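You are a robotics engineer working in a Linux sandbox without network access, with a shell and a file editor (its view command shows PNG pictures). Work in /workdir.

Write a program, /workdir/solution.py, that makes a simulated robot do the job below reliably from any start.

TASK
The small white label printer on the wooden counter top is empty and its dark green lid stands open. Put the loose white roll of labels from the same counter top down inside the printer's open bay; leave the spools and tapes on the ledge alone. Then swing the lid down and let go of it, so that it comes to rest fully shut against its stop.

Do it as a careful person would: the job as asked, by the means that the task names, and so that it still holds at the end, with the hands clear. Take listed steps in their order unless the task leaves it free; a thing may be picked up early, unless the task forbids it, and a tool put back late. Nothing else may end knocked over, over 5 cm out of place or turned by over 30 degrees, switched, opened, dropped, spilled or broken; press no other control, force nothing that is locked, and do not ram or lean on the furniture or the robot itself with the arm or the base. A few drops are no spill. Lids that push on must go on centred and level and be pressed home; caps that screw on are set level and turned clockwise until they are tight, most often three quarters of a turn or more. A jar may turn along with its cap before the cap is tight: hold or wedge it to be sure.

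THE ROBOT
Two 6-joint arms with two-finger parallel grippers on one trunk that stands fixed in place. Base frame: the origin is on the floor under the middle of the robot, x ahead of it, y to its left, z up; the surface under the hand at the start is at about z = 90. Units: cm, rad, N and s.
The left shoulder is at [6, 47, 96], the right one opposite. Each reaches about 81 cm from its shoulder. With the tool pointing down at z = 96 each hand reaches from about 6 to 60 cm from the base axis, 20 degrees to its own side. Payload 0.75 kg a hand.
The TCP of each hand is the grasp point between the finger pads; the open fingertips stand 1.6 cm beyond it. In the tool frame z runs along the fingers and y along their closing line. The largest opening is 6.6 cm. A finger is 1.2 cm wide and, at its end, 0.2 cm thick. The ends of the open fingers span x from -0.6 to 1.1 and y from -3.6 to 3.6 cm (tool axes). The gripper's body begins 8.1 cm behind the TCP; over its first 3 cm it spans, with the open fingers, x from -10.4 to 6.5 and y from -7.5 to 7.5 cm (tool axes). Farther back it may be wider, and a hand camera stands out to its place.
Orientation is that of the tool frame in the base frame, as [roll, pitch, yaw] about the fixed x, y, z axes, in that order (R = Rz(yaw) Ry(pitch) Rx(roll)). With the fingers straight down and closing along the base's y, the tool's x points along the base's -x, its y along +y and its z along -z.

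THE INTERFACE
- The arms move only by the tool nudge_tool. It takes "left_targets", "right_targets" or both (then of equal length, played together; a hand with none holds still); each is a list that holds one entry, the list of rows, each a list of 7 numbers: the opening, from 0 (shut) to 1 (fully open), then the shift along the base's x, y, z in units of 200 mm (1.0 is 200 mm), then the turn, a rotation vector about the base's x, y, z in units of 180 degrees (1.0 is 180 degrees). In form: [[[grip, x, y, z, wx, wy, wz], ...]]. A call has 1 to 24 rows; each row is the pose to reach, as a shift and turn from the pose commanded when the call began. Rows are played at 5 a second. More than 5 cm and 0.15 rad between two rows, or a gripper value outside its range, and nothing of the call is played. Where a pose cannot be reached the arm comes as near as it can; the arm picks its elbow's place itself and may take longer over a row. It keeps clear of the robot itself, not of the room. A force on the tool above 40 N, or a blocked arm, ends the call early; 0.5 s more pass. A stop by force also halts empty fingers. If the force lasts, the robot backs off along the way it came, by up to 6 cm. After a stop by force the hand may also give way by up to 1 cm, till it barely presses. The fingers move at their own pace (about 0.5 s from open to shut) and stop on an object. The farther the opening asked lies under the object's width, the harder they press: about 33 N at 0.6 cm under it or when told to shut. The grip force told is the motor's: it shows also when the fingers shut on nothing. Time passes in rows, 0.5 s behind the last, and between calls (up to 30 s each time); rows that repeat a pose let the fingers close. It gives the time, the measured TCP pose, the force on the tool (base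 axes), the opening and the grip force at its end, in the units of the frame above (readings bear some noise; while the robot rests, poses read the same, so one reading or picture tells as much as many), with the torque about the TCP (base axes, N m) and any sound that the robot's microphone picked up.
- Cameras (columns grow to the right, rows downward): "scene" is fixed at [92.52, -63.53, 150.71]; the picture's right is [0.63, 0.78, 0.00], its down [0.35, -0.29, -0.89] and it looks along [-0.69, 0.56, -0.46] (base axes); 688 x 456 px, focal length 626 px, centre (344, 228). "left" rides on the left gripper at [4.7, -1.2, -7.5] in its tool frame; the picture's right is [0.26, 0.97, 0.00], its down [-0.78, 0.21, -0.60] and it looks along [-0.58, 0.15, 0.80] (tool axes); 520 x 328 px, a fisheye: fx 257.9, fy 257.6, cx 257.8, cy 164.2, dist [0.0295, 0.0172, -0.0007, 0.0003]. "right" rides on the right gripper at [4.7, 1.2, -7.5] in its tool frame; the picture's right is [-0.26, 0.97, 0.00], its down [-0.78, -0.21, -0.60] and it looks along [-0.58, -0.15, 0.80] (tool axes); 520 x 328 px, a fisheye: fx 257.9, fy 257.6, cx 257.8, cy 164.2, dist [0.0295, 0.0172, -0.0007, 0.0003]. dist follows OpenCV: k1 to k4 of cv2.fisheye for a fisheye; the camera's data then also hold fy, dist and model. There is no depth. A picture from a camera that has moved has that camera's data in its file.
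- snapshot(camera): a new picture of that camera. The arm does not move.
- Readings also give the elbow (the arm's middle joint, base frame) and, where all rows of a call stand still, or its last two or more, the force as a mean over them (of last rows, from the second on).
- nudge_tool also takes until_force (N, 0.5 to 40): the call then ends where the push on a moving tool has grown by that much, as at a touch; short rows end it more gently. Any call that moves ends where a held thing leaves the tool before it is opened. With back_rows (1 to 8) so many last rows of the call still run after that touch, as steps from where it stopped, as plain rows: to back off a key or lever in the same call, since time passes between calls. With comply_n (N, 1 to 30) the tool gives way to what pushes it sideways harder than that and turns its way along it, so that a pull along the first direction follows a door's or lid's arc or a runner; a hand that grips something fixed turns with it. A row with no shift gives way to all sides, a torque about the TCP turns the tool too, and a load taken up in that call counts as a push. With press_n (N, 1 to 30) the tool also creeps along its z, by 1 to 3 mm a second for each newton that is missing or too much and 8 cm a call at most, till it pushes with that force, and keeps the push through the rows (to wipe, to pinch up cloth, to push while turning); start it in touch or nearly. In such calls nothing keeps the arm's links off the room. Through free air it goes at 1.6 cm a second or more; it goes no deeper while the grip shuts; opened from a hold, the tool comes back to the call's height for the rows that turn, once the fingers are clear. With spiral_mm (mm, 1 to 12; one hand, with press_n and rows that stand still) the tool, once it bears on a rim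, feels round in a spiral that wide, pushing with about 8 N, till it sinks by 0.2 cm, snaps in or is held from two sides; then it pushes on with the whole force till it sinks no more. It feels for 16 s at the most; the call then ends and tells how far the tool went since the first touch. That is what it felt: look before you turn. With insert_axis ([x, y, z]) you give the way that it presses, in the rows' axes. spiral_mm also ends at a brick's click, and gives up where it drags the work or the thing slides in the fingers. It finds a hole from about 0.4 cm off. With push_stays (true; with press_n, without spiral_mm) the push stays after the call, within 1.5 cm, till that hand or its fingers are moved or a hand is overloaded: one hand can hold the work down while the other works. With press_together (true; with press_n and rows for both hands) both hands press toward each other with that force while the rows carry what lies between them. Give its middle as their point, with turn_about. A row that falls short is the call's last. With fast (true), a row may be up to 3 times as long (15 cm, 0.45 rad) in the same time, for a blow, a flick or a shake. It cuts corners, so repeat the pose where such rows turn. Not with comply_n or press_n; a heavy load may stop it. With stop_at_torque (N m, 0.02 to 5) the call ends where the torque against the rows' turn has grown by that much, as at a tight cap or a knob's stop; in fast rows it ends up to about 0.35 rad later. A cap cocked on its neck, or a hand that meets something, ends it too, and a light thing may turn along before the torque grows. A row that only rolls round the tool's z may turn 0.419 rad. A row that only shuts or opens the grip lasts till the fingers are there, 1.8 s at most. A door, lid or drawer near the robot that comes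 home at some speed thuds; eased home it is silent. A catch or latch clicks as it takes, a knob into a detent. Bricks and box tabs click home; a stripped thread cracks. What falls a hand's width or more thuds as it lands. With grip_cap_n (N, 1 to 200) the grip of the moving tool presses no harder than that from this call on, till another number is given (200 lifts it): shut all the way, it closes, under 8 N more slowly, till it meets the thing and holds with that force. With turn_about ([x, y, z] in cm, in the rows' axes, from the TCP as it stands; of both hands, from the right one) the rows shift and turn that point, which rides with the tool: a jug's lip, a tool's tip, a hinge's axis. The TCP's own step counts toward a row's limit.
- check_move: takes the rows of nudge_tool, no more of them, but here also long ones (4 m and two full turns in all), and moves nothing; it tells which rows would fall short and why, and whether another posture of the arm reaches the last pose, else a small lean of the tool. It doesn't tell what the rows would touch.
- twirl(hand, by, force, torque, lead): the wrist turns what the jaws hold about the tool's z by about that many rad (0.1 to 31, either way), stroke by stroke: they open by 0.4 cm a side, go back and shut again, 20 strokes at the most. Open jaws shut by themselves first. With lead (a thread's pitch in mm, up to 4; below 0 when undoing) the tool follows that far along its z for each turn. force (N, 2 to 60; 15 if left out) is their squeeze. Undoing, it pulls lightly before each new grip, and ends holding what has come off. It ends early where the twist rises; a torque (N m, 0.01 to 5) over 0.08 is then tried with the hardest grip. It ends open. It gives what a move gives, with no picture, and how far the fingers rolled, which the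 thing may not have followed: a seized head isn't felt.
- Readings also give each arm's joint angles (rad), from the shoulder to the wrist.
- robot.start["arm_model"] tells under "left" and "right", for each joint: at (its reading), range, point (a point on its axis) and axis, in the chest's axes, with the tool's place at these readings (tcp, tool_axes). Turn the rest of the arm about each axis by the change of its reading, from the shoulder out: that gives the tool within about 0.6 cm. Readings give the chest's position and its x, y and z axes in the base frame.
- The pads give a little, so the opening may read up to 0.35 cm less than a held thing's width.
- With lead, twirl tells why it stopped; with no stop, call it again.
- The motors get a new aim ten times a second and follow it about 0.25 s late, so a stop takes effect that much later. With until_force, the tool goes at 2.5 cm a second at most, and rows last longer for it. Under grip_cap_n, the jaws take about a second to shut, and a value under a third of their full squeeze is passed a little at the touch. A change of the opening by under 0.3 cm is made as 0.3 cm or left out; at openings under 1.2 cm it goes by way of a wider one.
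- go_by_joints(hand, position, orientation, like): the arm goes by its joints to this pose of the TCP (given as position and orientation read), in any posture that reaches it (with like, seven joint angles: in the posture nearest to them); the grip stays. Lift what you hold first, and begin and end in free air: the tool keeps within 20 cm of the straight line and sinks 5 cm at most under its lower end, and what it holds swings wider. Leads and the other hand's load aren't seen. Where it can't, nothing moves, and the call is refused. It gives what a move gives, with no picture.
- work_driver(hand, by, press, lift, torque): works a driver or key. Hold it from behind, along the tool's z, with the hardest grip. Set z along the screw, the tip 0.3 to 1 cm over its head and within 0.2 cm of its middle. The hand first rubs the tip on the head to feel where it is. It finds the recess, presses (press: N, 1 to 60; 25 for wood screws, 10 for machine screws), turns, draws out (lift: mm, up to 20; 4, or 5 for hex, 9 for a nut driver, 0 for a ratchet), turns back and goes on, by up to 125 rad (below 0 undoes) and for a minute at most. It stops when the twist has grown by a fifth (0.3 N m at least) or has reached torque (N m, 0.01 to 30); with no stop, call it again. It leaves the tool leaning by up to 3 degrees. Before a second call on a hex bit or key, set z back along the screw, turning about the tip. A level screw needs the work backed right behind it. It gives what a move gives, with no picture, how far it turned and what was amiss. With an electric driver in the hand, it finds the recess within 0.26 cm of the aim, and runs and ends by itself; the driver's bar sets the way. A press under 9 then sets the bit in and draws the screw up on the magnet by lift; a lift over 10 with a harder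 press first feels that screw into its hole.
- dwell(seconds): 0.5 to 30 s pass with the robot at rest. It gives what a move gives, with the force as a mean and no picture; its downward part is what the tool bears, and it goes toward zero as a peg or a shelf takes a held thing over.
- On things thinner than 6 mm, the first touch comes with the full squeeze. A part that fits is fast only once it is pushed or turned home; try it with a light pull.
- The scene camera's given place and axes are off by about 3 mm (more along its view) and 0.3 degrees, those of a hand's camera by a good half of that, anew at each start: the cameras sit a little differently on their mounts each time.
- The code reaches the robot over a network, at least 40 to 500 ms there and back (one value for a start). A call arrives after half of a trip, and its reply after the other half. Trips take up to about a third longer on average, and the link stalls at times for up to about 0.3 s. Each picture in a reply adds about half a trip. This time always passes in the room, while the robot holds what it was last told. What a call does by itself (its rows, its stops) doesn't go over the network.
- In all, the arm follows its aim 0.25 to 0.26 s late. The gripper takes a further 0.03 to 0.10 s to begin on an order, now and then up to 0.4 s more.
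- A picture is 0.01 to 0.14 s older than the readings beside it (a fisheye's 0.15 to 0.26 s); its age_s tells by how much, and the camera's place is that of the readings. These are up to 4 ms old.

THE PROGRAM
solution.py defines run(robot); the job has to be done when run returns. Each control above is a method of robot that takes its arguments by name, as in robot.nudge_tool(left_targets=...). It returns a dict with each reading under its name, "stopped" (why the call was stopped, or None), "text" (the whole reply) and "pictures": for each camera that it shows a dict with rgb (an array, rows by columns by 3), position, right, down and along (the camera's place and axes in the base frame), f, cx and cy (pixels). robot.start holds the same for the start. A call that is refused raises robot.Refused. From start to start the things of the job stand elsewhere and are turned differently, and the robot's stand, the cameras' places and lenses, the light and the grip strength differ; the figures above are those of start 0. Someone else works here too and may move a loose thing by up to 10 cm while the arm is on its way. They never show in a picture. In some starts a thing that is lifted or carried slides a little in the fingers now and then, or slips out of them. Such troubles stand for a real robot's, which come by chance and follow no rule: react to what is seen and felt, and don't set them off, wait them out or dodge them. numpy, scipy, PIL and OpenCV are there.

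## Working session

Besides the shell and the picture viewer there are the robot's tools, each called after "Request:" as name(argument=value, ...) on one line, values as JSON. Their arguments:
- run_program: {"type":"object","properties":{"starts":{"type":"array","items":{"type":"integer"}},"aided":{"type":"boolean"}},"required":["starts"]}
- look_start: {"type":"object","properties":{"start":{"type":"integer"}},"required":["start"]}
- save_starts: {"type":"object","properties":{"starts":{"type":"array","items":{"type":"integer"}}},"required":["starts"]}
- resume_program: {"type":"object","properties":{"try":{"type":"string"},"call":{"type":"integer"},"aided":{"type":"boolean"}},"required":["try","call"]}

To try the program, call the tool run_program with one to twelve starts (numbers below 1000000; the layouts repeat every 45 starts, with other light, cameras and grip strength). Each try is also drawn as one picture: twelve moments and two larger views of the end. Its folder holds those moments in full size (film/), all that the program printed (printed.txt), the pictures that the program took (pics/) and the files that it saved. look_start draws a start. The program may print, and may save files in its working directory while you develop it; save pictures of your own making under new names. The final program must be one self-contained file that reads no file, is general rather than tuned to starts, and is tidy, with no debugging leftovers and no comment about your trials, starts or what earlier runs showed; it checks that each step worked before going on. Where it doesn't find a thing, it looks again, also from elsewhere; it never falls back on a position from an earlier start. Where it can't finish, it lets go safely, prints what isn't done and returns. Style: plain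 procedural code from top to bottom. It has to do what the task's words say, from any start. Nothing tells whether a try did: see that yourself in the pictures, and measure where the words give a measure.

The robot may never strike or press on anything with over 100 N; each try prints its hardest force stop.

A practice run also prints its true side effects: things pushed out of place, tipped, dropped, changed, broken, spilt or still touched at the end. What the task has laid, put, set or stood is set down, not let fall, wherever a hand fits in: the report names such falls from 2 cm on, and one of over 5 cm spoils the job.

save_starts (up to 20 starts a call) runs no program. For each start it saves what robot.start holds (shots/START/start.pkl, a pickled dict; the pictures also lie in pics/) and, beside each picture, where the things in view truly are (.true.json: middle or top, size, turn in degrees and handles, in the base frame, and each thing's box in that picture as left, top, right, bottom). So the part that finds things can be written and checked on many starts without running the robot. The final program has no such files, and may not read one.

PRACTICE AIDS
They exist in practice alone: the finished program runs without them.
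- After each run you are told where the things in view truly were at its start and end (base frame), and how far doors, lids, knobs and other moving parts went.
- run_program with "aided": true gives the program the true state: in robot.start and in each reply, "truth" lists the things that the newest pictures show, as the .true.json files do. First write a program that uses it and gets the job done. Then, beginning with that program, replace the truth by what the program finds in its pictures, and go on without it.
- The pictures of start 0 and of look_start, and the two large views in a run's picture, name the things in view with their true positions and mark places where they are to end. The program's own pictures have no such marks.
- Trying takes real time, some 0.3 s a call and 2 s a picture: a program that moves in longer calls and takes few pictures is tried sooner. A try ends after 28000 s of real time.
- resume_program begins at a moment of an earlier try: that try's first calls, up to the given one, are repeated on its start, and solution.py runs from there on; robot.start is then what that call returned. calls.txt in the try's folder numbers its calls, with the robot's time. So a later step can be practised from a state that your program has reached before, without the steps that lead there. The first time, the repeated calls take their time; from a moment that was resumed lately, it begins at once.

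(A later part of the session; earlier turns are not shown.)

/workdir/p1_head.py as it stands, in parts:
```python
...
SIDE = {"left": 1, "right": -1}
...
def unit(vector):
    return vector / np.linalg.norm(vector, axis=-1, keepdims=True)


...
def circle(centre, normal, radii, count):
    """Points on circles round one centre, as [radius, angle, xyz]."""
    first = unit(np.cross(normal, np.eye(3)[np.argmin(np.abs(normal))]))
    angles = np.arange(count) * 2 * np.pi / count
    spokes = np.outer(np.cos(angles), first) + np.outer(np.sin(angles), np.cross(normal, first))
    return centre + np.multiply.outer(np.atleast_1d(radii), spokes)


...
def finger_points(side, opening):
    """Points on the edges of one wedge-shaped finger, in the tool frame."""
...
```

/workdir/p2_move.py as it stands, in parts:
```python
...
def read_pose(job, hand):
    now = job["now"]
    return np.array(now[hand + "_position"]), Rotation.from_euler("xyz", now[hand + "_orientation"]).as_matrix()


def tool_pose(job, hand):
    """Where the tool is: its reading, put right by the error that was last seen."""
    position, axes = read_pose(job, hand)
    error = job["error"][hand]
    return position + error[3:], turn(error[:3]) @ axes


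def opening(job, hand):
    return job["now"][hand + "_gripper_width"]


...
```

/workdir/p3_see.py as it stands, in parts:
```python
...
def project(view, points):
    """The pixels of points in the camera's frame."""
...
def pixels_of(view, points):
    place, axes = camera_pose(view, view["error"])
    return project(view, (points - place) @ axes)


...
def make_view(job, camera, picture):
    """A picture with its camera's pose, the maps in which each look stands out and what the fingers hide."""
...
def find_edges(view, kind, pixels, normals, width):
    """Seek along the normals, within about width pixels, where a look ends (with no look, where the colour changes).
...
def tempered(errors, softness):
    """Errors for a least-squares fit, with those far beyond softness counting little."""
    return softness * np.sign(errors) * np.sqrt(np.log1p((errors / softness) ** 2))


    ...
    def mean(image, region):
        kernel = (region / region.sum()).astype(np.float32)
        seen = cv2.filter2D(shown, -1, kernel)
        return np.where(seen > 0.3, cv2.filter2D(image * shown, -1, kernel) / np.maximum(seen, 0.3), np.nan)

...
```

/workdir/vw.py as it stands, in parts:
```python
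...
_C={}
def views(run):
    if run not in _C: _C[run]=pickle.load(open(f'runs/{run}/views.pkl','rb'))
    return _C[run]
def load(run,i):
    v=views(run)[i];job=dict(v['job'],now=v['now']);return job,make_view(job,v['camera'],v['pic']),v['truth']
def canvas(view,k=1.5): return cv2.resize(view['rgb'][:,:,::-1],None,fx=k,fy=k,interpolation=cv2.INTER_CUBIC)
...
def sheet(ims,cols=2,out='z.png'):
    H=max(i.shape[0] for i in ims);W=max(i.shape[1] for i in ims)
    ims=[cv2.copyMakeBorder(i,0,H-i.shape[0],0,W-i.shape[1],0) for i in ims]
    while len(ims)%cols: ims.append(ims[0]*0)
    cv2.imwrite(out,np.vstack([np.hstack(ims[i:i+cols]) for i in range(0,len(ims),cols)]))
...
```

Request:
run_program(starts=[26,28,29,32,33,34], aided=true)

```text
start 26: the program ran to its end; ended at 102 s after 75 calls; force stops 0; side effects: none; picture: runs/014_start26/film.png
truly, at the start (base frame, cm): label roll middle [45.3, 26.7, 92.7], turned 166.0 degrees; label printer lid middle [60.0, 2.0, 105.4], turned to 97.9 degrees (shut 0.0, open 100.0); expired card middle [41.0, -44.0, 90.0], turned -78.0 degrees; impulse sealer power switch middle [50.5, -57.0, 92.5], slid to -0.0 (shut 0.0, open 1.4); sealer arm middle [66.3, -59.0, 105.3], turned to -0.0 degrees (shut 0.0, open 24.0); scale on button middle [60.0, 32.8, 93.1], slid to -0.0 (shut 0.0, open 0.2); card sleeve middle [47.8, -74.0, 90.1], turned -87.0 degrees
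truly, at the end (base frame, cm): label printer lid middle [53.2, 2.0, 99.0], turned to -0.0 degrees (shut 0.0, open 100.0); expired card middle [41.0, -44.0, 90.0], turned -78.0 degrees; impulse sealer power switch middle [50.5, -57.0, 92.5], slid to -0.0 (shut 0.0, open 1.4); sealer arm middle [66.3, -59.0, 105.3], turned to -0.0 degrees (shut 0.0, open 24.0); card sleeve middle [47.8, -74.0, 90.1], turned -87.0 degrees; scale on button middle [60.0, 32.8, 93.1], slid to -0.0 (shut 0.0, open 0.2)
truly, parts that move: label printer lid turns from 0 (shut) to 100 (open) degrees: 97.9 at the start, -0 to 97.9 on the way, -0 at the end; impulse sealer power switch slides from 0 (shut) to 14 (open) mm: -0 at the start, -0 to -0 on the way, -0 at the end; sealer arm turns from 0 (shut) to 24 (open) degrees: -0 at the start, -0 to -0 on the way, -0 at the end; scale on button slides from 0 (shut) to 2 (open) mm: -0 at the start, -0 to -0 on the way, -0 at the end; label button slides from 0 (shut) to 2 (open) mm: -0 at the start, -0 to -0 on the way, -0 at the end; scale tare button slides from 0 (shut) to 2 (open) mm: -0 at the start, -0 to -0 on the way, -0 at the end; top card drawer slides from 0 (shut) to 390 (open) mm: 0 at the start, 0 to 0 on the way, 0 at the end; scale pan slides from 0 (shut) to 13 (open) mm: 0.1 at the start, 0.1 to 0.1 on the way, 0.1 at the end
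Trying again: injected slip
Done: the roll is in the bay and the lid is shut.

start 28: the program ran to its end; ended at 157 s after 113 calls; force stops 0; side effects: new labels was dropped, not set down; picture: runs/014_start28/film.png
truly, at the start (base frame, cm): label roll middle [33.4, 11.4, 92.7], turned 31.0 degrees; label printer lid middle [55.0, -8.0, 105.4], turned to 97.9 degrees (shut 0.0, open 100.0); expired card middle [36.0, -54.0, 90.0], turned -78.0 degrees; length of twine middle [31.8, -18.9, 90.2]; sealer arm middle [61.3, -69.0, 105.3], turned to -0.0 degrees (shut 0.0, open 24.0); label button middle [39.8, -12.1, 98.1], slid to -0.0 (shut 0.0, open 0.2); scale on button middle [55.0, 22.8, 93.1], slid to -0.0 (shut 0.0, open 0.2); tape lever middle [72.0, -48.3, 107.0], turned to -0.0 degrees (shut 0.0, open 65.0)
truly, at the end (base frame, cm): label roll middle [48.4, -6.7, 94.1], turned -18.0 degrees; label printer lid middle [48.2, -8.0, 99.0], turned to -0.0 degrees (shut 0.0, open 100.0); expired card middle [36.0, -54.0, 90.0], turned -78.0 degrees; length of twine middle [31.8, -18.9, 90.2]; sealer arm middle [61.3, -69.0, 105.3], turned to -0.0 degrees (shut 0.0, open 24.0); label button middle [39.8, -12.0, 98.1], slid to -0.0 (shut 0.0, open 0.2); scale on button middle [55.0, 22.8, 93.1], slid to -0.0 (shut 0.0, open 0.2); tape lever middle [72.0, -48.3, 107.0], turned to -0.0 degrees (shut 0.0, open 65.0)
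truly, parts that move: label printer lid turns from 0 (shut) to 100 (open) degrees: 97.9 at the start, -0 to 98 on the way, -0 at the end; sealer arm turns from 0 (shut) to 24 (open) degrees: -0 at the start, -0 to -0 on the way, -0 at the end; label button slides from 0 (shut) to 2 (open) mm: -0 at the start, -0 to -0 on the way, -0 at the end; scale on button slides from 0 (shut) to 2 (open) mm: -0 at the start, -0 to -0 on the way, -0 at the end; tape lever turns from 0 (shut) to 65 (open) degrees: -0 at the start, -0 to -0 on the way, -0 at the end; scale tare button slides from 0 (shut) to 2 (open) mm: -0 at the start, -0 to -0 on the way, -0 at the end; top card drawer slides from 0 (shut) to 390 (open) mm: 0 at the start, 0 to 0 on the way, 0 at the end; scale pan slides from 0 (shut) to 13 (open) mm: 0.1 at the start, 0.1 to 0.1 on the way, 0.1 at the end
Trying again: injected slip
Done: the roll is in the bay and the lid is shut.

start 29: the program ran to its end; ended at 312 s after 181 calls; force stops 0; side effects: new labels tipped; picture: runs/014_start29/film.png
truly, at the start (base frame, cm): label roll middle [44.5, 8.7, 92.7], turned 43.0 degrees; label printer lid middle [55.0, -8.0, 105.4], turned to 97.9 degrees (shut 0.0, open 100.0); expired card middle [36.0, -54.0, 90.0], turned -78.0 degrees; length of twine middle [31.8, -18.9, 90.2]; sealer arm middle [61.3, -69.0, 105.3], turned to -0.0 degrees (shut 0.0, open 24.0); label button middle [39.8, -12.1, 98.1], slid to -0.0 (shut 0.0, open 0.2); tape lever middle [72.0, -48.3, 107.0], turned to -0.0 degrees (shut 0.0, open 65.0); impulse sealer middle [62.0, -69.0, 95.5], turned -90.0 degrees
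truly, at the end (base frame, cm): label roll middle [48.9, -8.2, 94.0], turned -54.0 degrees; label printer lid middle [48.2, -8.0, 99.0], turned to -0.0 degrees (shut 0.0, open 100.0); expired card middle [36.0, -54.0, 90.0], turned -78.0 degrees; length of twine middle [31.8, -18.9, 90.2]; sealer arm middle [61.3, -69.0, 105.3], turned to -0.0 degrees (shut 0.0, open 24.0); label button middle [39.8, -12.1, 98.1], slid to -0.0 (shut 0.0, open 0.2); tape lever middle [72.0, -48.3, 107.0], turned to -0.0 degrees (shut 0.0, open 65.0)
truly, parts that move: label printer lid turns from 0 (shut) to 100 (open) degrees: 97.9 at the start, -0 to 98 on the way, -0 at the end; sealer arm turns from 0 (shut) to 24 (open) degrees: -0 at the start, -0 to -0 on the way, -0 at the end; label button slides from 0 (shut) to 2 (open) mm: -0 at the start, -0 to -0 on the way, -0 at the end; tape lever turns from 0 (shut) to 65 (open) degrees: -0 at the start, -0 to -0 on the way, -0 at the end; scale tare button slides from 0 (shut) to 2 (open) mm: -0 at the start, -0 to -0 on the way, -0 at the end; top card drawer slides from 0 (shut) to 390 (open) mm: 0 at the start, 0 to 0 on the way, 0 at the end; scale pan slides from 0 (shut) to 13 (open) mm: 0.1 at the start, 0.1 to 0.1 on the way, 0.1 at the end; second card drawer slides from 0 (shut) to 390 (open) mm: 0 at the start, 0 to 0 on the way, 0 at the end
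Trying again: injected slip
Done: the roll is in the bay and the lid is shut.

start 32: the program ran to its end; ended at 322 s after 210 calls; force stops 0; side effects: none; picture: runs/014_start32/film.png
truly, at the start (base frame, cm): label roll middle [48.2, 4.0, 92.7], turned 119.0 degrees; label printer lid middle [60.0, -13.0, 105.4], turned to 97.9 degrees (shut 0.0, open 100.0); label button middle [44.8, -17.1, 98.1], slid to -0.0 (shut 0.0, open 0.2); length of twine middle [36.8, -23.9, 90.2]; label printer middle [48.3, -13.0, 94.4], turned -90.0 degrees
truly, at the end (base frame, cm): label roll middle [53.2, -13.4, 94.1], turned 159.0 degrees; label printer lid middle [53.2, -13.0, 99.0], turned to -0.0 degrees (shut 0.0, open 100.0); label button middle [44.8, -17.1, 98.1], slid to -0.0 (shut 0.0, open 0.2); length of twine middle [36.8, -23.9, 90.2]; label printer middle [48.3, -13.0, 94.4], turned -90.0 degrees
truly, parts that move: label printer lid turns from 0 (shut) to 100 (open) degrees: 97.9 at the start, -0 to 99.2 on the way, -0 at the end; label button slides from 0 (shut) to 2 (open) mm: -0 at the start, -0 to -0 on the way, -0 at the end; scale tare button slides from 0 (shut) to 2 (open) mm: -0 at the start, -0 to -0 on the way, -0 at the end; scale on button slides from 0 (shut) to 2 (open) mm: -0 at the start, -0 to -0 on the way, -0 at the end; top card drawer slides from 0 (shut) to 390 (open) mm: 0 at the start, 0 to 0 on the way, 0 at the end; scale pan slides from 0 (shut) to 13 (open) mm: 0.1 at the start, 0.1 to 0.1 on the way, 0.1 at the end; second card drawer slides from 0 (shut) to 390 (open) mm: 0 at the start, 0 to 0 on the way, 0 at the end; tape lever turns from 0 (shut) to 65 (open) degrees: -0 at the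 start, -0 to -0 on the way, -0 at the end
Trying again: the roll is not where it was
Trying again: the roll is not in the fingers
Trying again: injected slip
Done: the roll is in the bay and the lid is shut.

start 33: the program ran to its end; ended at 266 s after 184 calls; force stops 0; side effects: none; picture: runs/014_start33/film.png
truly, at the start (base frame, cm): label roll middle [39.3, 23.2, 92.7], turned -86.0 degrees; label printer lid middle [55.0, -3.0, 105.4], turned to 97.9 degrees (shut 0.0, open 100.0); expired card middle [36.0, -49.0, 90.0], turned -78.0 degrees; sealer arm middle [61.3, -64.0, 105.3], turned to -0.0 degrees (shut 0.0, open 24.0); scale on button middle [55.0, 27.8, 93.1], slid to -0.0 (shut 0.0, open 0.2); length of twine middle [31.8, -13.9, 90.2]; impulse sealer middle [62.0, -64.0, 95.5], turned -90.0 degrees; card sleeve middle [42.8, -79.0, 90.1], turned -87.0 degrees; tape lever middle [72.0, -43.3, 107.0], turned to -0.0 degrees (shut 0.0, open 65.0); label button middle [39.8, -7.1, 98.1], slid to -0.0 (shut 0.0, open 0.2)
truly, at the end (base frame, cm): label roll middle [48.4, -2.5, 94.1], turned 1.0 degrees; label printer lid middle [48.2, -3.0, 99.0], turned to -0.0 degrees (shut 0.0, open 100.0); expired card middle [36.0, -49.0, 90.0], turned -78.0 degrees; impulse sealer power switch middle [45.5, -62.0, 92.5], slid to -0.0 (shut 0.0, open 1.4); sealer arm middle [61.3, -64.0, 105.3], turned to -0.0 degrees (shut 0.0, open 24.0); scale on button middle [55.0, 27.8, 93.1], slid to -0.0 (shut 0.0, open 0.2); tape lever middle [72.0, -43.3, 107.0], turned to -0.0 degrees (shut 0.0, open 65.0); length of twine middle [31.8, -13.9, 90.2]; impulse sealer middle [62.0, -64.0, 95.5], turned -90.0 degrees; card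 sleeve middle [42.8, -79.0, 90.1], turned -87.0 degrees
truly, parts that move: label printer lid turns from 0 (shut) to 100 (open) degrees: 97.9 at the start, -0 to 98 on the way, -0 at the end; sealer arm turns from 0 (shut) to 24 (open) degrees: -0 at the start, -0 to -0 on the way, -0 at the end; scale on button slides from 0 (shut) to 2 (open) mm: -0 at the start, -0 to -0 on the way, -0 at the end; tape lever turns from 0 (shut) to 65 (open) degrees: -0 at the start, -0 to -0 on the way, -0 at the end; label button slides from 0 (shut) to 2 (open) mm: -0 at the start, -0 to -0 on the way, -0 at the end; scale tare button slides from 0 (shut) to 2 (open) mm: -0 at the start, -0 to -0 on the way, -0 at the end; scale pan slides from 0 (shut) to 13 (open) mm: 0.1 at the start, 0.1 to 0.1 on the way, 0.1 at the end; top card drawer slides from 0 (shut) to 390 (open) mm: 0 at the start, 0 to 0 on the way, 0 at the end
Trying again: injected slip
Trying again: stopped in row 7 (left hand): the held thing left the tool; the commanded pose is now the measured one
Done: the roll is in the bay and the lid is shut.

start 34: the program ran to its end; ended at 683 s after 358 calls; force stops 0; side effects: new labels tipped; picture: runs/014_start34/film.png
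truly, at the start (base frame, cm): label roll middle [44.7, 30.0, 92.7], turned 67.0 degrees; label printer lid middle [60.0, 2.0, 105.4], turned to 97.9 degrees (shut 0.0, open 100.0); expired card middle [41.0, -44.0, 90.0], turned -78.0 degrees; impulse sealer power switch middle [50.5, -57.0, 92.5], slid to -0.0 (shut 0.0, open 1.4); sealer arm middle [66.3, -59.0, 105.3], turned to -0.0 degrees (shut 0.0, open 24.0); card sleeve middle [47.8, -74.0, 90.1], turned -87.0 degrees
truly, at the end (base frame, cm): label roll middle [54.0, 2.5, 94.6], turned -5.0 degrees; label printer lid middle [60.0, 2.0, 105.4], turned to 98.2 degrees (shut 0.0, open 100.0); expired card middle [41.0, -44.0, 90.0], turned -78.0 degrees; impulse sealer power switch middle [50.5, -57.0, 92.5], slid to -0.0 (shut 0.0, open 1.4); sealer arm middle [66.3, -59.0, 105.3], turned to -0.0 degrees (shut 0.0, open 24.0); scale on button middle [60.0, 32.8, 93.1], slid to -0.0 (shut 0.0, open 0.2); card sleeve middle [47.8, -74.0, 90.1], turned -87.0 degrees
truly, parts that move: label printer lid turns from 0 (shut) to 100 (open) degrees: 97.9 at the start, 97.9 to 98.2 on the way, 98.2 at the end; impulse sealer power switch slides from 0 (shut) to 14 (open) mm: -0 at the start, -0 to -0 on the way, -0 at the end; sealer arm turns from 0 (shut) to 24 (open) degrees: -0 at the start, -0 to -0 on the way, -0 at the end; label button slides from 0 (shut) to 2 (open) mm: -0 at the start, -0 to -0 on the way, -0 at the end; scale tare button slides from 0 (shut) to 2 (open) mm: -0 at the start, -0 to -0 on the way, -0 at the end; top card drawer slides from 0 (shut) to 390 (open) mm: 0 at the start, 0 to 0 on the way, 0 at the end; scale pan slides from 0 (shut) to 13 (open) mm: 0.1 at the start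, 0.1 to 0.1 on the way, 0.1 at the end; scale on button slides from 0 (shut) to 2 (open) mm: -0 at the start, -0 to -0 on the way, -0 at the end
Trying again: the roll is not where it was
Trying again: injected slip
Trying again: the roll is not where it was
Trying again: the roll is not where it was
Trying again: the roll is not where it was
Trying again: the roll is not where it was
Trying again: the roll is not where it was
Trying again: the roll is not where it was
Trying again: the roll is not where it was
Trying again: the roll is not where it was
Trying again: the roll is not where it was
Trying again: the roll is not where it was
Trying again: the roll is not where it was
Trying again: the roll is not where it was
Not done: the roll is not in the bay and the lid is not shut, because every try at moving the roll failed.
```

```bash
cd /workdir && f(){ grep -v "register\|> insp" | cut -c1-140 | sed 's/lid 97.*//' | grep -v " gl "; }; for s in 26 28; do echo == $s; sed -n '/INJECT/,/> shut_lid/p' runs/014_start$s/dbg.txt | f; done; echo == 29;  sed -n '/INJECT/,/> shut_lid/p' runs/014_start29/dbg.txt | grep -v "register\|> insp" | cut -c1-140 | sed 's/lid 97.*//'; echo == 34; sed -n '/INJECT/,$p' runs/014_start34/dbg.txt | f | head -32; for s in 32 33; do grep -A3 INJECT runs/014_start$s/dbg.txt | head -1;  sed -n '/INJECT/,$p' runs/014_start$s/dbg.txt | grep -m1 look; done
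```

```text
== 26
  43.2   INJECT slip 18.1 [-0.52  0.4  10.91]
  46.7   SETBACK injected slip
  51.7   look 8 left T roll [53.5, 0.5, 94.0] 1 162.0 
  51.7  > roll_in_bay {}
  51.7   seek_roll ([53.54  0.03 94.27], [-0.01  0.01  1.  ])
  51.7  < roll_in_bay ([53.54  0.03 94.27], [-0.01  0.01  1.  ])
  51.7  > shut_lid
== 28
  89.2   INJECT slip 18.2 [-1.29  0.85 12.09]
  93.0   SETBACK injected slip
  97.2   look 15 right T roll [48.3, -6.7, 94.1] 1 -18.0 lid 98.0 [54.4, -7.9, 99.3]
  97.2  > roll_in_bay {}
  97.2   seek_roll ([48.76 -6.39 94.32], [-0.   -0.01  1.  ])
  97.2  < roll_in_bay ([48.76 -6.39 94.32], [-0.   -0.01  1.  ])
  97.2  > shut_lid
== 29
 120.5   INJECT slip 10.5 [-9.4   7.99 11.81]
 124.8   gl r [-10.87   8.81  18.21] miss [-10.09   7.18   0.25] lean 24 d 57.9 F 32 w 0.0 STOPPED
 124.8   SETBACK injected slip
 126.9   gl r [-7.77 -5.09 19.81] miss [0.11 0.09 0.81] lean 21 d 53.7 F 10 w 0.0 
 130.4   look 15 right T roll [38.9, 7.3, 92.7] 180 -23.0 lid 98.0 [54.4, -8.0, 99.3]
 130.4  > roll_in_bay {}
 130.4   seek_roll None
 130.4  > find_roll
 130.4   look 16 scene T roll [38.9, 7.3, 92.7] 180 -23.0 lid 98.0 [54.4, -8.0, 99.3]
 130.4   seek_roll ([39.23  7.05 92.86], [0.06 0.01 1.  ])
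 130.4  < find_roll ([39.23  7.05 92.86], [0.06 0.01 1.  ])
 137.1   look 17 right T roll [38.9, 7.3, 92.7] 180 -23.0 lid 98.0 [54.4, -8.0, 99.3]
 137.1  > pick right ([39.23  7.05 92.86], [0.06 0.01 1.  ])
 140.8   gl r [-14.92  10.43  17.12] miss [-0.16 -0.66  0.96] lean 29 d 54.9 F 19 w 6.6 
 143.7   look 18 right T roll [38.9, 7.3, 92.7] 180 -23.0 lid 98.0 [54.4, -8.0, 99.3]
 143.7   seek_roll ([39.18  6.96 92.65], [-0.01 -0.01  1.  ])
 147.1   gl r [-12.34  15.52  10.32] miss [-0.22  0.06 -0.09] lean 26 d 57.9 F 31 w 4.2 
 148.6   look 19 right T roll [38.9, 7.3, 92.7] 180 -23.0 lid 98.0 [54.4, -8.0, 99.3]
 148.6   seek_roll ([39.22  6.92 92.72], [-0.01  0.    1.  ])
 151.2   gl r [-11.65  16.23   8.71] miss [-0.02  0.08  0.48] lean 27 d 57.9 F 5 w 4.2 
 154.2   look 20 right T roll [38.9, 7.3, 92.7] 180 -23.0 lid 98.0 [54.4, -8.0, 99.3]
 154.2   seek_roll ([39.23  6.91 92.67], [-0.01  0.01  1.  ])
 157.3   gl r [-11.34  16.5    6.23] miss [-0.1  -0.23 -0.07] lean 26 d 57.8 F 29 w 4.2 
 176.8   look 21 right T roll [38.9, 7.7, 92.8] 179 -19.0 lid 98.0 [54.4, -8.0, 99.3]
 176.8   held [ 0.24 -1.97  0.77] [-0.44  0.01 -0.9 ]  centre [-9.2  15.89  2.7 ] tilt 1 true-est [-0.3  -0.19  0.1 ] w 2.52
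 179.6   gl r [-10.92  16.9    6.22] miss [ 0.06  0.07 -2.02] lean 27 d 58.0 F 11 w 2.52 
 181.7   gl r [-10.82  16.81   7.22] miss [ 0.17 -0.02 -1.02] lean 28 d 58.0 F 15 w 2.52 
 184.8   look 22 right T roll [39.0, 7.9, 94.8] 178 -19.0 lid 98.0 [54.4, -8.0, 99.3]
 184.8   held [ 0.23 -1.98  0.73] [-0.44  0.01 -0.9 ]  centre [-9.12 15.99  4.68] tilt 2 true-est [-0.28 -0.09  0.12] w 2.52
 184.8  > put_in_bay right
 189.2   gl r [-9.95 14.24 18.62] miss [0.31 0.5  0.28] lean 35 d 58.5 F 13 w 2.52 
 192.8   gl r [-1.17  1.86 18.81] miss [-0.19  0.2   0.72] lean 30 d 58.1 F 8 w 2.52 
 195.6   look 23 right T roll [48.4, -8.2, 104.7] 178 -55.0 lid 98.0 [54.4, -8.0, 99.3]
 195.6   held [ 0.3  -2.01  0.73] [-0.44  0.02 -0.9 ]  centre [ 0.02 -0.15 14.63] tilt 3 true-est [-0.02 -0.05  0.07] w 2.52
 198.4   gl r [-1.08  1.4  17.59] miss [-0.27 -0.44  1.77] lean 28 d 57.7 F 8 w 2.52 
 200.2   gl r [-0.95  1.72 15.84] miss [-0.15 -0.12  0.02] lean 26 d 57.8 F 34 w 2.52 
 202.4   gl r [-0.6   1.89 12.51] miss [ 0.2   0.06 -0.41] lean 26 d 56.7 F 19 w 2.49 
 204.4   gl r [-0.67  1.72  9.6 ] miss [ 0.13 -0.11 -0.72] lean 25 d 55.6 F 24 w 2.49 
 210.4   look 24 right T roll [48.3, -7.9, 97.0] 179 -54.0 lid 98.0 [54.4, -8.0, 99.3]
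 210.4   held [ 0.26 -2.01  0.76] [-0.43  0.01 -0.9 ]  centre [-0.01  0.15  6.94] tilt 1 true-est [-0.09 -0.05  0.06] w 2.49
 210.4   > set_down right 0.40 [49.28 -8.35 91.3 ]
 213.5    gl r [-0.31  1.87 10.2 ] miss [-0.08  0.06  1.57] lean 27 d 55.3 F 13 w 2.49 
 215.5    gl r [-0.24  1.73  9.83] miss [-0.01 -0.08  1.2 ] lean 27 d 55.3 F 7 w 2.49 
 217.3    gl r [-0.22  1.69  8.32] miss [ 0.01 -0.12 -0.31] lean 25 d 55.3 F 16 w 2.49 
 221.8    > let_go right
 225.9     gl r [-0.88  1.34  8.51] miss [ 0.11 -0.09 -1.95] lean 25 d 55.0 F 8 w 3.39 
 227.9     gl r [-0.9   1.45 10.46] miss [ 0.09  0.02 -0.  ] lean 26 d 55.5 F 9 w 3.39 
 229.8     gl r [-2.62  0.99 16.27] miss [0.12 0.37 0.16] lean 26 d 56.7 F 11 w 3.39 
 231.3   gl r [-2.72  0.83 19.09] miss [-0.1  -0.16  1.09] lean 27 d 57.6 F 20 w 3.39 
 233.2   gl r [-7.79 -4.68 19.13] miss [0.09 0.5  0.13] lean 20 d 53.6 F 23 w 3.39 
 236.4   look 25 right T roll [48.9, -8.2, 94.0] 179 -55.0 lid 98.0 [54.4, -8.0, 99.3]
 236.4  > roll_in_bay {}
 236.4   seek_roll ([49.17 -8.49 94.21], [-0.01 -0.    1.  ])
 236.4  < roll_in_bay ([49.17 -8.49 94.21], [-0.01 -0.    1.  ])
 236.4  > shut_lid
== 34
  70.5   INJECT slip 13.7 [-4.74  5.94 11.27]
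  75.5   SETBACK injected slip
  82.5   look 12 left T roll [49.7, 5.9, 101.4] 1 75.0 lid 98.1 [59.4, 2.0, 99.3]
  82.5  > roll_in_bay {}
  82.5   seek_roll None
  82.5  > find_roll
  82.5   look 13 scene T roll [49.7, 5.9, 101.4] 1 75.0 lid 98.1 [59.4, 2.0, 99.3]
  82.5   seek_roll None
  92.5   look 14 left T roll [49.7, 5.9, 101.4] 1 75.0 lid 98.1 [59.4, 2.0, 99.3]
  92.5   seek_roll ([62.41  1.7  93.88], [0.53 0.85 0.  ])
  92.5  < find_roll ([62.41  1.7  93.88], [0.53 0.85 0.  ])
 100.9   look 15 left T roll [49.7, 5.9, 101.4] 1 75.0 lid 98.1 [59.4, 2.0, 99.3]
 100.9  > pick left ([62.41  1.7  93.88], [0.53 0.85 0.  ])
 105.2   look 16 left T roll [49.7, 5.9, 101.4] 1 75.0 lid 98.1 [59.4, 2.0, 99.3]
 105.2   seek_roll None
 105.2   SETBACK the roll is not where it was
 108.4  > find_roll
 108.4   look 17 scene T roll [49.7, 5.9, 101.4] 1 75.0 lid 98.1 [59.4, 2.0, 99.3]
 108.4   seek_roll None
 117.2   look 18 left T roll [49.7, 5.9, 101.4] 1 75.0 lid 98.1 [59.4, 2.0, 99.3]
 117.2   seek_roll ([59.9  -6.07 94.26], [-0.22  0.17  0.96])
 117.2  < find_roll ([59.9  -6.07 94.26], [-0.22  0.17  0.96])
 128.0   look 19 right T roll [49.7, 5.9, 101.4] 1 75.0 lid 98.1 [59.4, 2.0, 99.3]
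 128.0  > pick right ([59.9  -6.07 94.26], [-0.22  0.17  0.96])
 133.6   look 20 right T roll [49.7, 5.9, 101.4] 1 75.0 lid 98.1 [59.4, 2.0, 99.3]
 133.6   seek_roll None
 133.6   SETBACK the roll is not where it was
 133.6  > find_roll
 133.6   look 21 scene T roll [49.7, 5.9, 101.4] 1 75.0 lid 98.1 [59.4, 2.0, 99.3]
 133.6   seek_roll None
 148.9   look 22 left T roll [49.7, 5.9, 101.4] 1 75.0 lid 98.1 [59.4, 2.0, 99.3]
 148.9   seek_roll ([62.81  1.19 93.28], [ 0.54  0.84 -0.01])
 171.2   INJECT slip 8.9 [-12.68  12.36  11.49]
 180.7   look 26 right T roll [43.5, 2.4, 92.7] 0 -173.0 lid 97.9 [59.4, -13.0, 99.3]
  46.4   INJECT slip 10.6 [-5.27 11.25 11.09]
  54.1   look 9 left T roll [42.8, 7.1, 92.7] 0 -72.0 lid 97.9 [54.4, -3.0, 99.3]
```

```bash
cd /workdir && grep -B12 "not in the fingers" runs/014_start32/dbg.txt | cut -c1-150 | sed 's/lid 97.*//'; cat > tmp1.py <<'EOF'
exec(open('vw.py').read())
ims=[]
for run,i in (('014_start29',20),('012_start17',12),('014_start29',17),('014_start34',14)):
    job,v,T=load(run,i);h=v['camera'];p,R=tool_pose(job,h);im=canvas(v,3)
    for s in (1,-1):
        P=finger_points(s,opening(job,h)).reshape(4,22,3)
        for k,col in enumerate([(255,0,255),(255,255,0),(0,255,0),(0,0,255)]):
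            for u in pixels_of(v,p+P[k]@R.T): cv2.circle(im,tuple(np.round((u+.5)*3-.5).astype(int)),2,col,-1)
    ims.append(im[150:750,350:1450] if run!='014_start34' else cv2.resize(im,None,fx=.6,fy=.6,interpolation=cv2.INTER_AREA))
sheet([cv2.resize(i,None,fx=.75,fy=.75,interpolation=cv2.INTER_AREA) for i in ims])
EOF
python3 tmp1.py
```

```text
  99.1   gl r [-15.92  12.36   8.84] miss [-0.2   0.14  0.25] lean 18 d 53.6 F 6 w 4.2 
 101.6   look 16 right T roll [39.8, -2.3, 92.7] 0 114.0 
 101.6   seek_roll ([40.16 -1.55 92.99], [0.01 0.01 1.  ])
 104.2   gl r [-15.43  12.54   6.68] miss [ 0.01 -0.02  0.06] lean 18 d 53.3 F 7 w 4.2 
 114.9   look 17 right T roll [39.8, -2.0, 92.8] 1 114.0 
 114.9   held [-0.07 -2.24  0.24] [-0.29  0.01 -0.96]  centre [-13.55  11.29   2.99] tilt 1 true-est [-0.05 -0.29 -0.19] w 2.55
 117.3   gl r [-15.9   12.45   6.21] miss [-0.47 -0.1  -1.75] lean 15 d 53.8 F 22 w 2.45 
 119.1   gl r [-15.66  12.59   6.53] miss [-0.24  0.04 -1.43] lean 16 d 53.9 F 9 w 2.45 
 120.7   gl r [-15.49  12.77   7.24] miss [-0.07  0.22 -0.72] lean 17 d 54.0 F 11 w 2.45 
 122.7   !! stopped in row 3 (right hand): the held thing left the tool; the commanded pose is now the measured one [] [0.6, 2.2, 0.6]
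 122.7   gl r [-15.21  12.62   8.35] miss [0.21 0.07 0.39] lean 18 d 54.0 F 2 w 0.0 STOPPED
 124.0   look 18 right T roll [40.2, -1.6, 92.7] 0 130.0 
 124.0   SETBACK the roll is not in the fingers
```

View /workdir/z.png

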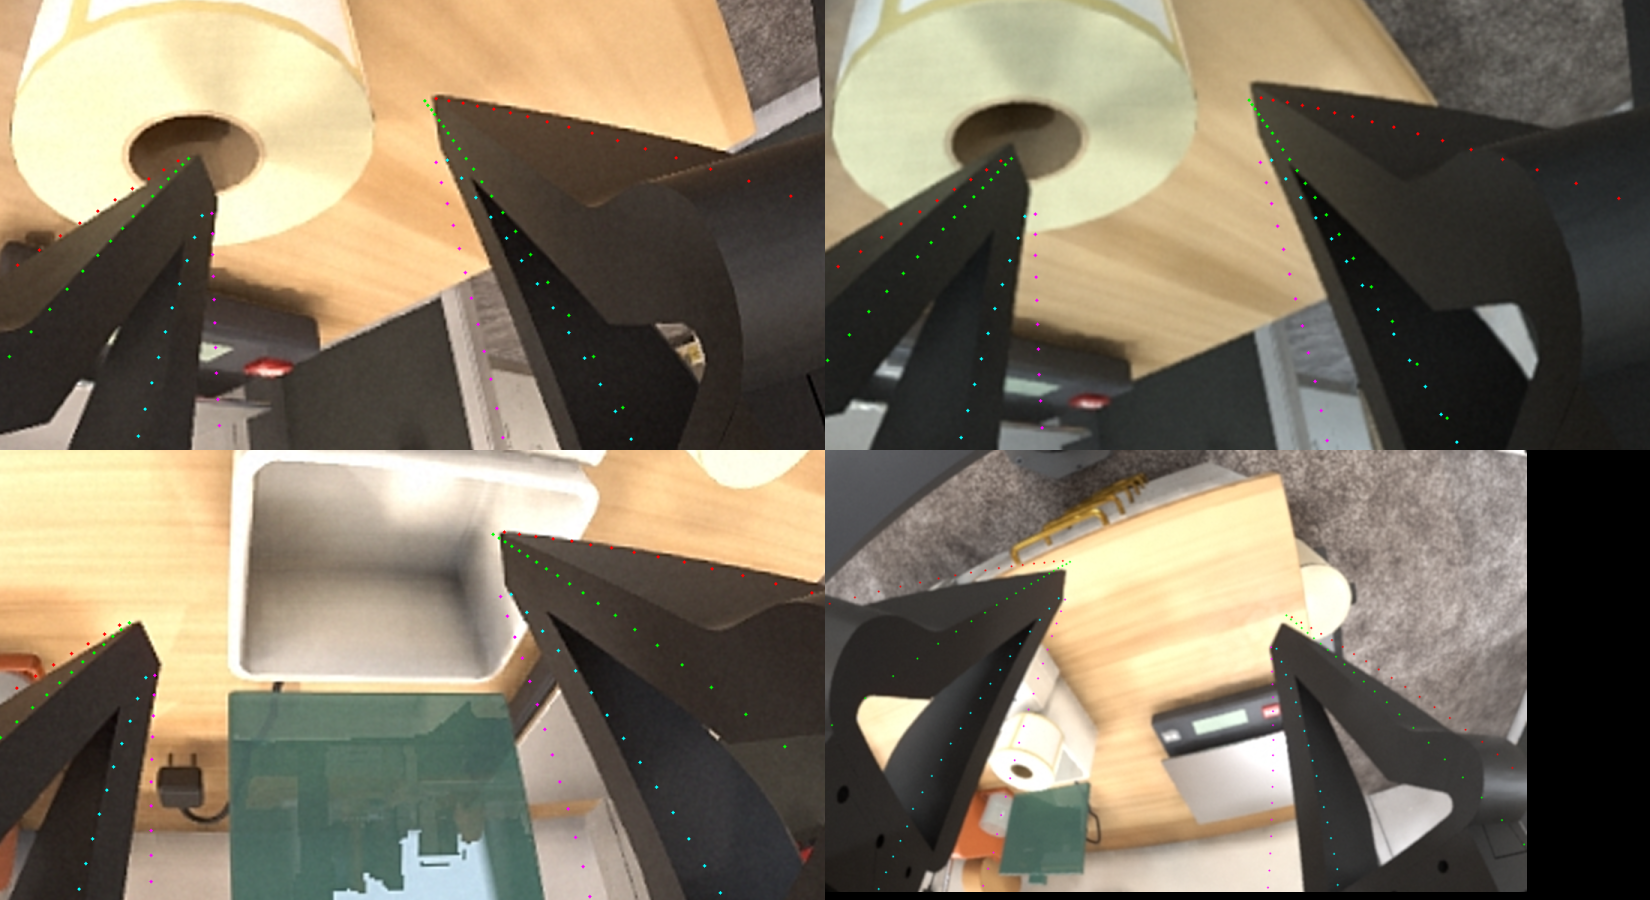

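```bash
cd /workdir && cat > t5.py <<'EOF'
exec(open('vw.py').read())
import glob,os,scipy.sparse as sp
D=[];keys={}
for d in sorted(glob.glob('runs/01[0-4]_*')):
    run=os.path.basename(d);n={}
    for i,v in enumerate(views(run)):
        h=v['camera']
        if h=='scene' or v['job']['grip'][h]==0: continue
        w=v['now'][h+'_gripper_width'];k=(h,round(w))
        if w<4 or n.get(k,0)>=2: continue
        n[k]=n.get(k,0)+1
        job=dict(v['job'],now=v['now']);V=make_view(job,h,v['pic']);V['hidden']*=0;p,R=read_pose(job,h)
        V={k:V[k] for k in V if k not in('rgb','colours')};V['looks']={'shade':V['looks']['shade']}
        D.append(dict(V=V,w=w,key=keys.setdefault((run,h),len(keys)),c=(V['position']-p)@R,A=R.T@V['axes'],h=h))
    _C.clear()
print(len(D),len(keys))
def lines(q,w):
    xf,xb,sb,sf,t0,st,y0,z=q;b=np.linspace(.25,3,12);u=np.linspace(.2,.8,5);out=[]
    for s in (1,-1):
        out+=[np.c_[xb-sb*b,s*(w/2+y0+0*b),z-b],np.c_[xb+(xf-xb)*u,s*(w/2+y0+0*u),z+0*u],np.c_[xf+sf*b,s*(w/2+y0+t0+st*b),z-b]]
    return out
q0=np.array([1.0,-0.1,.35,.21,.2,.37,0,1.6]);M=np.zeros((len(keys),3));q=q0.copy()
def px(d,P,m): return project(d['V'],(P-d['c']-m)@d['A'])
for width in (10,7,4,3,2.5):
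    for d in D:
        L=lines(q,d['w']);U=[px(d,l,M[d['key']]) for l in L];N=[]
        for k,u in enumerate(U):
            t=np.gradient(u,axis=0);n=unit(t[:,::-1]*[1,-1]);mid=np.vstack(U[k//3*3:k//3*3+3]).mean(0)
            N.append(n*np.sign(((u-mid)*n).sum(1,keepdims=True)))
        d['N']=np.vstack(N);d['U'],d['W']=find_edges(d['V'],'shade',np.vstack(U),d['N'],width)
    def res(x,raw=False):
        q=x[:8];M=x[8:].reshape(-1,3)
        r=np.array([((px(d,np.vstack(lines(q,d['w'])),M[d['key']])-d['U'])*d['N']).sum(1)*d['W'] for d in D])
        return r if raw else np.r_[tempered(r.ravel(),max(.5,width/4))*.5,M.ravel()/.17,(q-q0)/[.3,.3,.3,.1,.2,.2,.1,.05]]
    S=sp.lil_matrix((len(D)*58+M.size+8,8+M.size),dtype=int);S[:len(D)*58,:8]=1;S[-8:,:8]=1
    for i,d in enumerate(D): S[i*58:i*58+58,8+3*d['key']:11+3*d['key']]=1
    for j in range(M.size): S[len(D)*58+j,8+j]=1
    x=least_squares(res,np.r_[q,M.ravel()],jac_sparsity=S,max_nfev=25,x_scale='jac').x;q=x[:8];M=x[8:].reshape(-1,3)
    r=res(x,True);W=np.array([d['W'] for d in D])
    print(width,q.round(3),'med',np.median(np.abs(r[W>.5])).round(2),'found',(W>.5).mean().round(2),M.mean(0),M.std(0))
print(np.round(np.nanmedian(np.where(W>.5,r,np.nan)[[d['h']=='left' for d in D]],0),1))
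import re
H=[]
for (run,h),k in keys.items():
    for i,v in enumerate(views(run)):
        pass
    t=open(f'runs/{run}/dbg.txt').read()
    for m in re.finditer(r'> pick (left|right).*?held \[([^\]]*)\]',t,re.S):
        if m.group(1)==h and 'SETBACK' not in m.group(0):
            f=np.array(m.group(2).split(),float);H.append(np.r_[f*[1,SIDE[h],1],(f+M[k])*[1,SIDE[h],1]])
    _C.clear()
H=np.array(H);print(len(H),H.mean(0),H.std(0));print(H[np.argsort(H[:,5])][[0,1,2,-5,-4,-3,-2,-1]])
pickle.dump((keys,M),open('dev/mounts.pkl','wb'))
EOF
time python3 t5.py
```

```text
153 41
10 [ 0.81 -0.22  0.15  0.21  0.1   0.4   0.08  1.75] med 0.5 found 0.78 [ 0.    0.01 -0.04] [0.17 0.1  0.15]
7 [ 0.82 -0.22  0.17  0.21  0.11  0.41  0.07  1.73] med 0.42 found 0.85 [ 0.    0.01 -0.04] [0.17 0.11 0.16]
4 [ 0.83 -0.19  0.17  0.21  0.13  0.41  0.06  1.7 ] med 0.38 found 0.79 [ 0.    0.01 -0.03] [0.17 0.11 0.15]
3 [ 0.83 -0.18  0.18  0.21  0.15  0.41  0.05  1.68] med 0.36 found 0.72 [ 0.    0.01 -0.02] [0.17 0.11 0.14]
2.5 [ 0.83 -0.17  0.18  0.21  0.17  0.41  0.05  1.67] med 0.34 found 0.65 [ 0.    0.01 -0.02] [0.16 0.1  0.13]
[ 0.  -0.  -0.  -0.  -0.  -0.1 -0.1 -0.1 -0.  -0.1  0.  -0.1  0.1  0.1  0.1  0.1  0.2  0.1  0.1  0.  -0.   0.  -0.1 -0.   0.  -0.  -0.  -0.  -0.  -0.3 -0.1 -0.   0.2
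  0.5  0.6  0.7  1.2  1.2  1.3  1.8  1.8 -0.5 -0.4 -0.3 -0.5 -0.3  0.   0.  -0.  -0.  -0.   0.1 -0.  -0.  -0.  -0.   0.   0. ]
36 [0.3  2.12 0.26 0.28 2.15 0.23] [0.2  0.13 0.22 0.06 0.09 0.19]
[[ 0.18  1.86  0.12  0.16  2.04 -0.1 ]
 [ 0.42  1.89 -0.1   0.3   2.   -0.07]
 [-0.07  2.24  0.24  0.16  2.1  -0.07]
 [ 0.31  2.09  0.4   0.25  2.09  0.44]
 [ 0.52  2.15  0.25  0.28  2.24  0.47]
 [ 0.07  2.09  0.44  0.25  2.17  0.48]
 [ 0.24  1.97  0.77  0.22  2.15  0.55]
 [ 0.79  2.24  1.07  0.43  2.31  0.95]]
real	0m20.617s
user	0m18.999s
sys	0m0.659s
```

```bash
cd /workdir && python3 - <<'EOF'
s=open('t5.py').read()
s=s.replace("xf,xb,sb,sf,t0,st,y0,z=q","xf,xb,sb,sf,t0,st,y0,z,sy=q").replace("s*(w/2+y0+0*b)","s*(w/2+y0+sy*b)")
s=s.replace("[1.0,-0.1,.35,.21,.2,.37,0,1.6]","[.85,-0.15,.3,.21,.2,.4,0,1.6,0.05]").replace("[.3,.3,.3,.1,.2,.2,.1,.05]","[.3,.3,.3,.1,.2,.2,.03,.02,.1]")
s=s.replace("x[:8]","x[:9]").replace("x[8:]","x[9:]").replace("M.size+8,8+M.size","M.size+9,9+M.size").replace(",:8]=1",",:9]=1").replace("S[-8:","S[-9:").replace("8+3*d['key']:11+","9+3*d['key']:12+").replace("8+j]","9+j]")
s=s.replace("print(width,q.round(3)","print(width,q.round(3).tolist()")
open('t5.py','w').write(s)
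EOF
python3 t5.py
```

```text
153 41
10 [0.851, -0.123, 0.35, 0.206, 0.256, 0.416, 0.003, 1.597, 0.093] med 0.34 found 0.82 [-0.    0.01  0.01] [0.17 0.1  0.16]
7 [0.85, -0.12, 0.351, 0.205, 0.265, 0.418, 0.0, 1.595, 0.095] med 0.32 found 0.87 [-0.    0.01  0.01] [0.17 0.11 0.16]
4 [0.849, -0.117, 0.352, 0.205, 0.271, 0.416, -0.001, 1.594, 0.096] med 0.3 found 0.82 [-0.    0.01  0.01] [0.17 0.11 0.16]
3 [0.85, -0.118, 0.351, 0.204, 0.267, 0.419, -0.001, 1.594, 0.095] med 0.28 found 0.77 [-0.    0.01  0.01] [0.17 0.1  0.16]
2.5 [0.849, -0.118, 0.35, 0.204, 0.268, 0.42, -0.0, 1.594, 0.095] med 0.25 found 0.73 [-0.    0.01  0.01] [0.17 0.1  0.15]
[-0.   0.  -0.1  0.  -0.   0.  -0.  -0.  -0.   0.   0.1  0.1  0.  -0.   0.  -0.   0.1  0.1  0.1 -0.   0.  -0.   0.  -0.  -0.1  0.  -0.  -0.  -0.   0.  -0.  -0.1 -0.
 -0.   0.  -0.   0.   0.   0.  -0.  -0.   0.   0.1  0.  -0.   0.1  0.   0.1 -0.1 -0.   0.   0.  -0.1  0.   0.1 -0.   0.1  0. ]
36 [0.3  2.12 0.26 0.29 2.14 0.24] [0.2  0.13 0.22 0.05 0.08 0.21]
[[-0.07  2.24  0.24  0.21  2.05 -0.18]
 [ 0.18  1.86  0.12  0.17  2.03 -0.08]
 [ 0.01  2.34  0.37  0.29  2.15 -0.05]
 [ 0.07  2.09  0.44  0.27  2.15  0.46]
 [ 0.31  2.09  0.4   0.24  2.08  0.5 ]
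 [ 0.52  2.15  0.25  0.27  2.24  0.54]
 [ 0.24  1.97  0.77  0.23  2.14  0.57]
 [ 0.79  2.24  1.07  0.43  2.29  0.97]]
```

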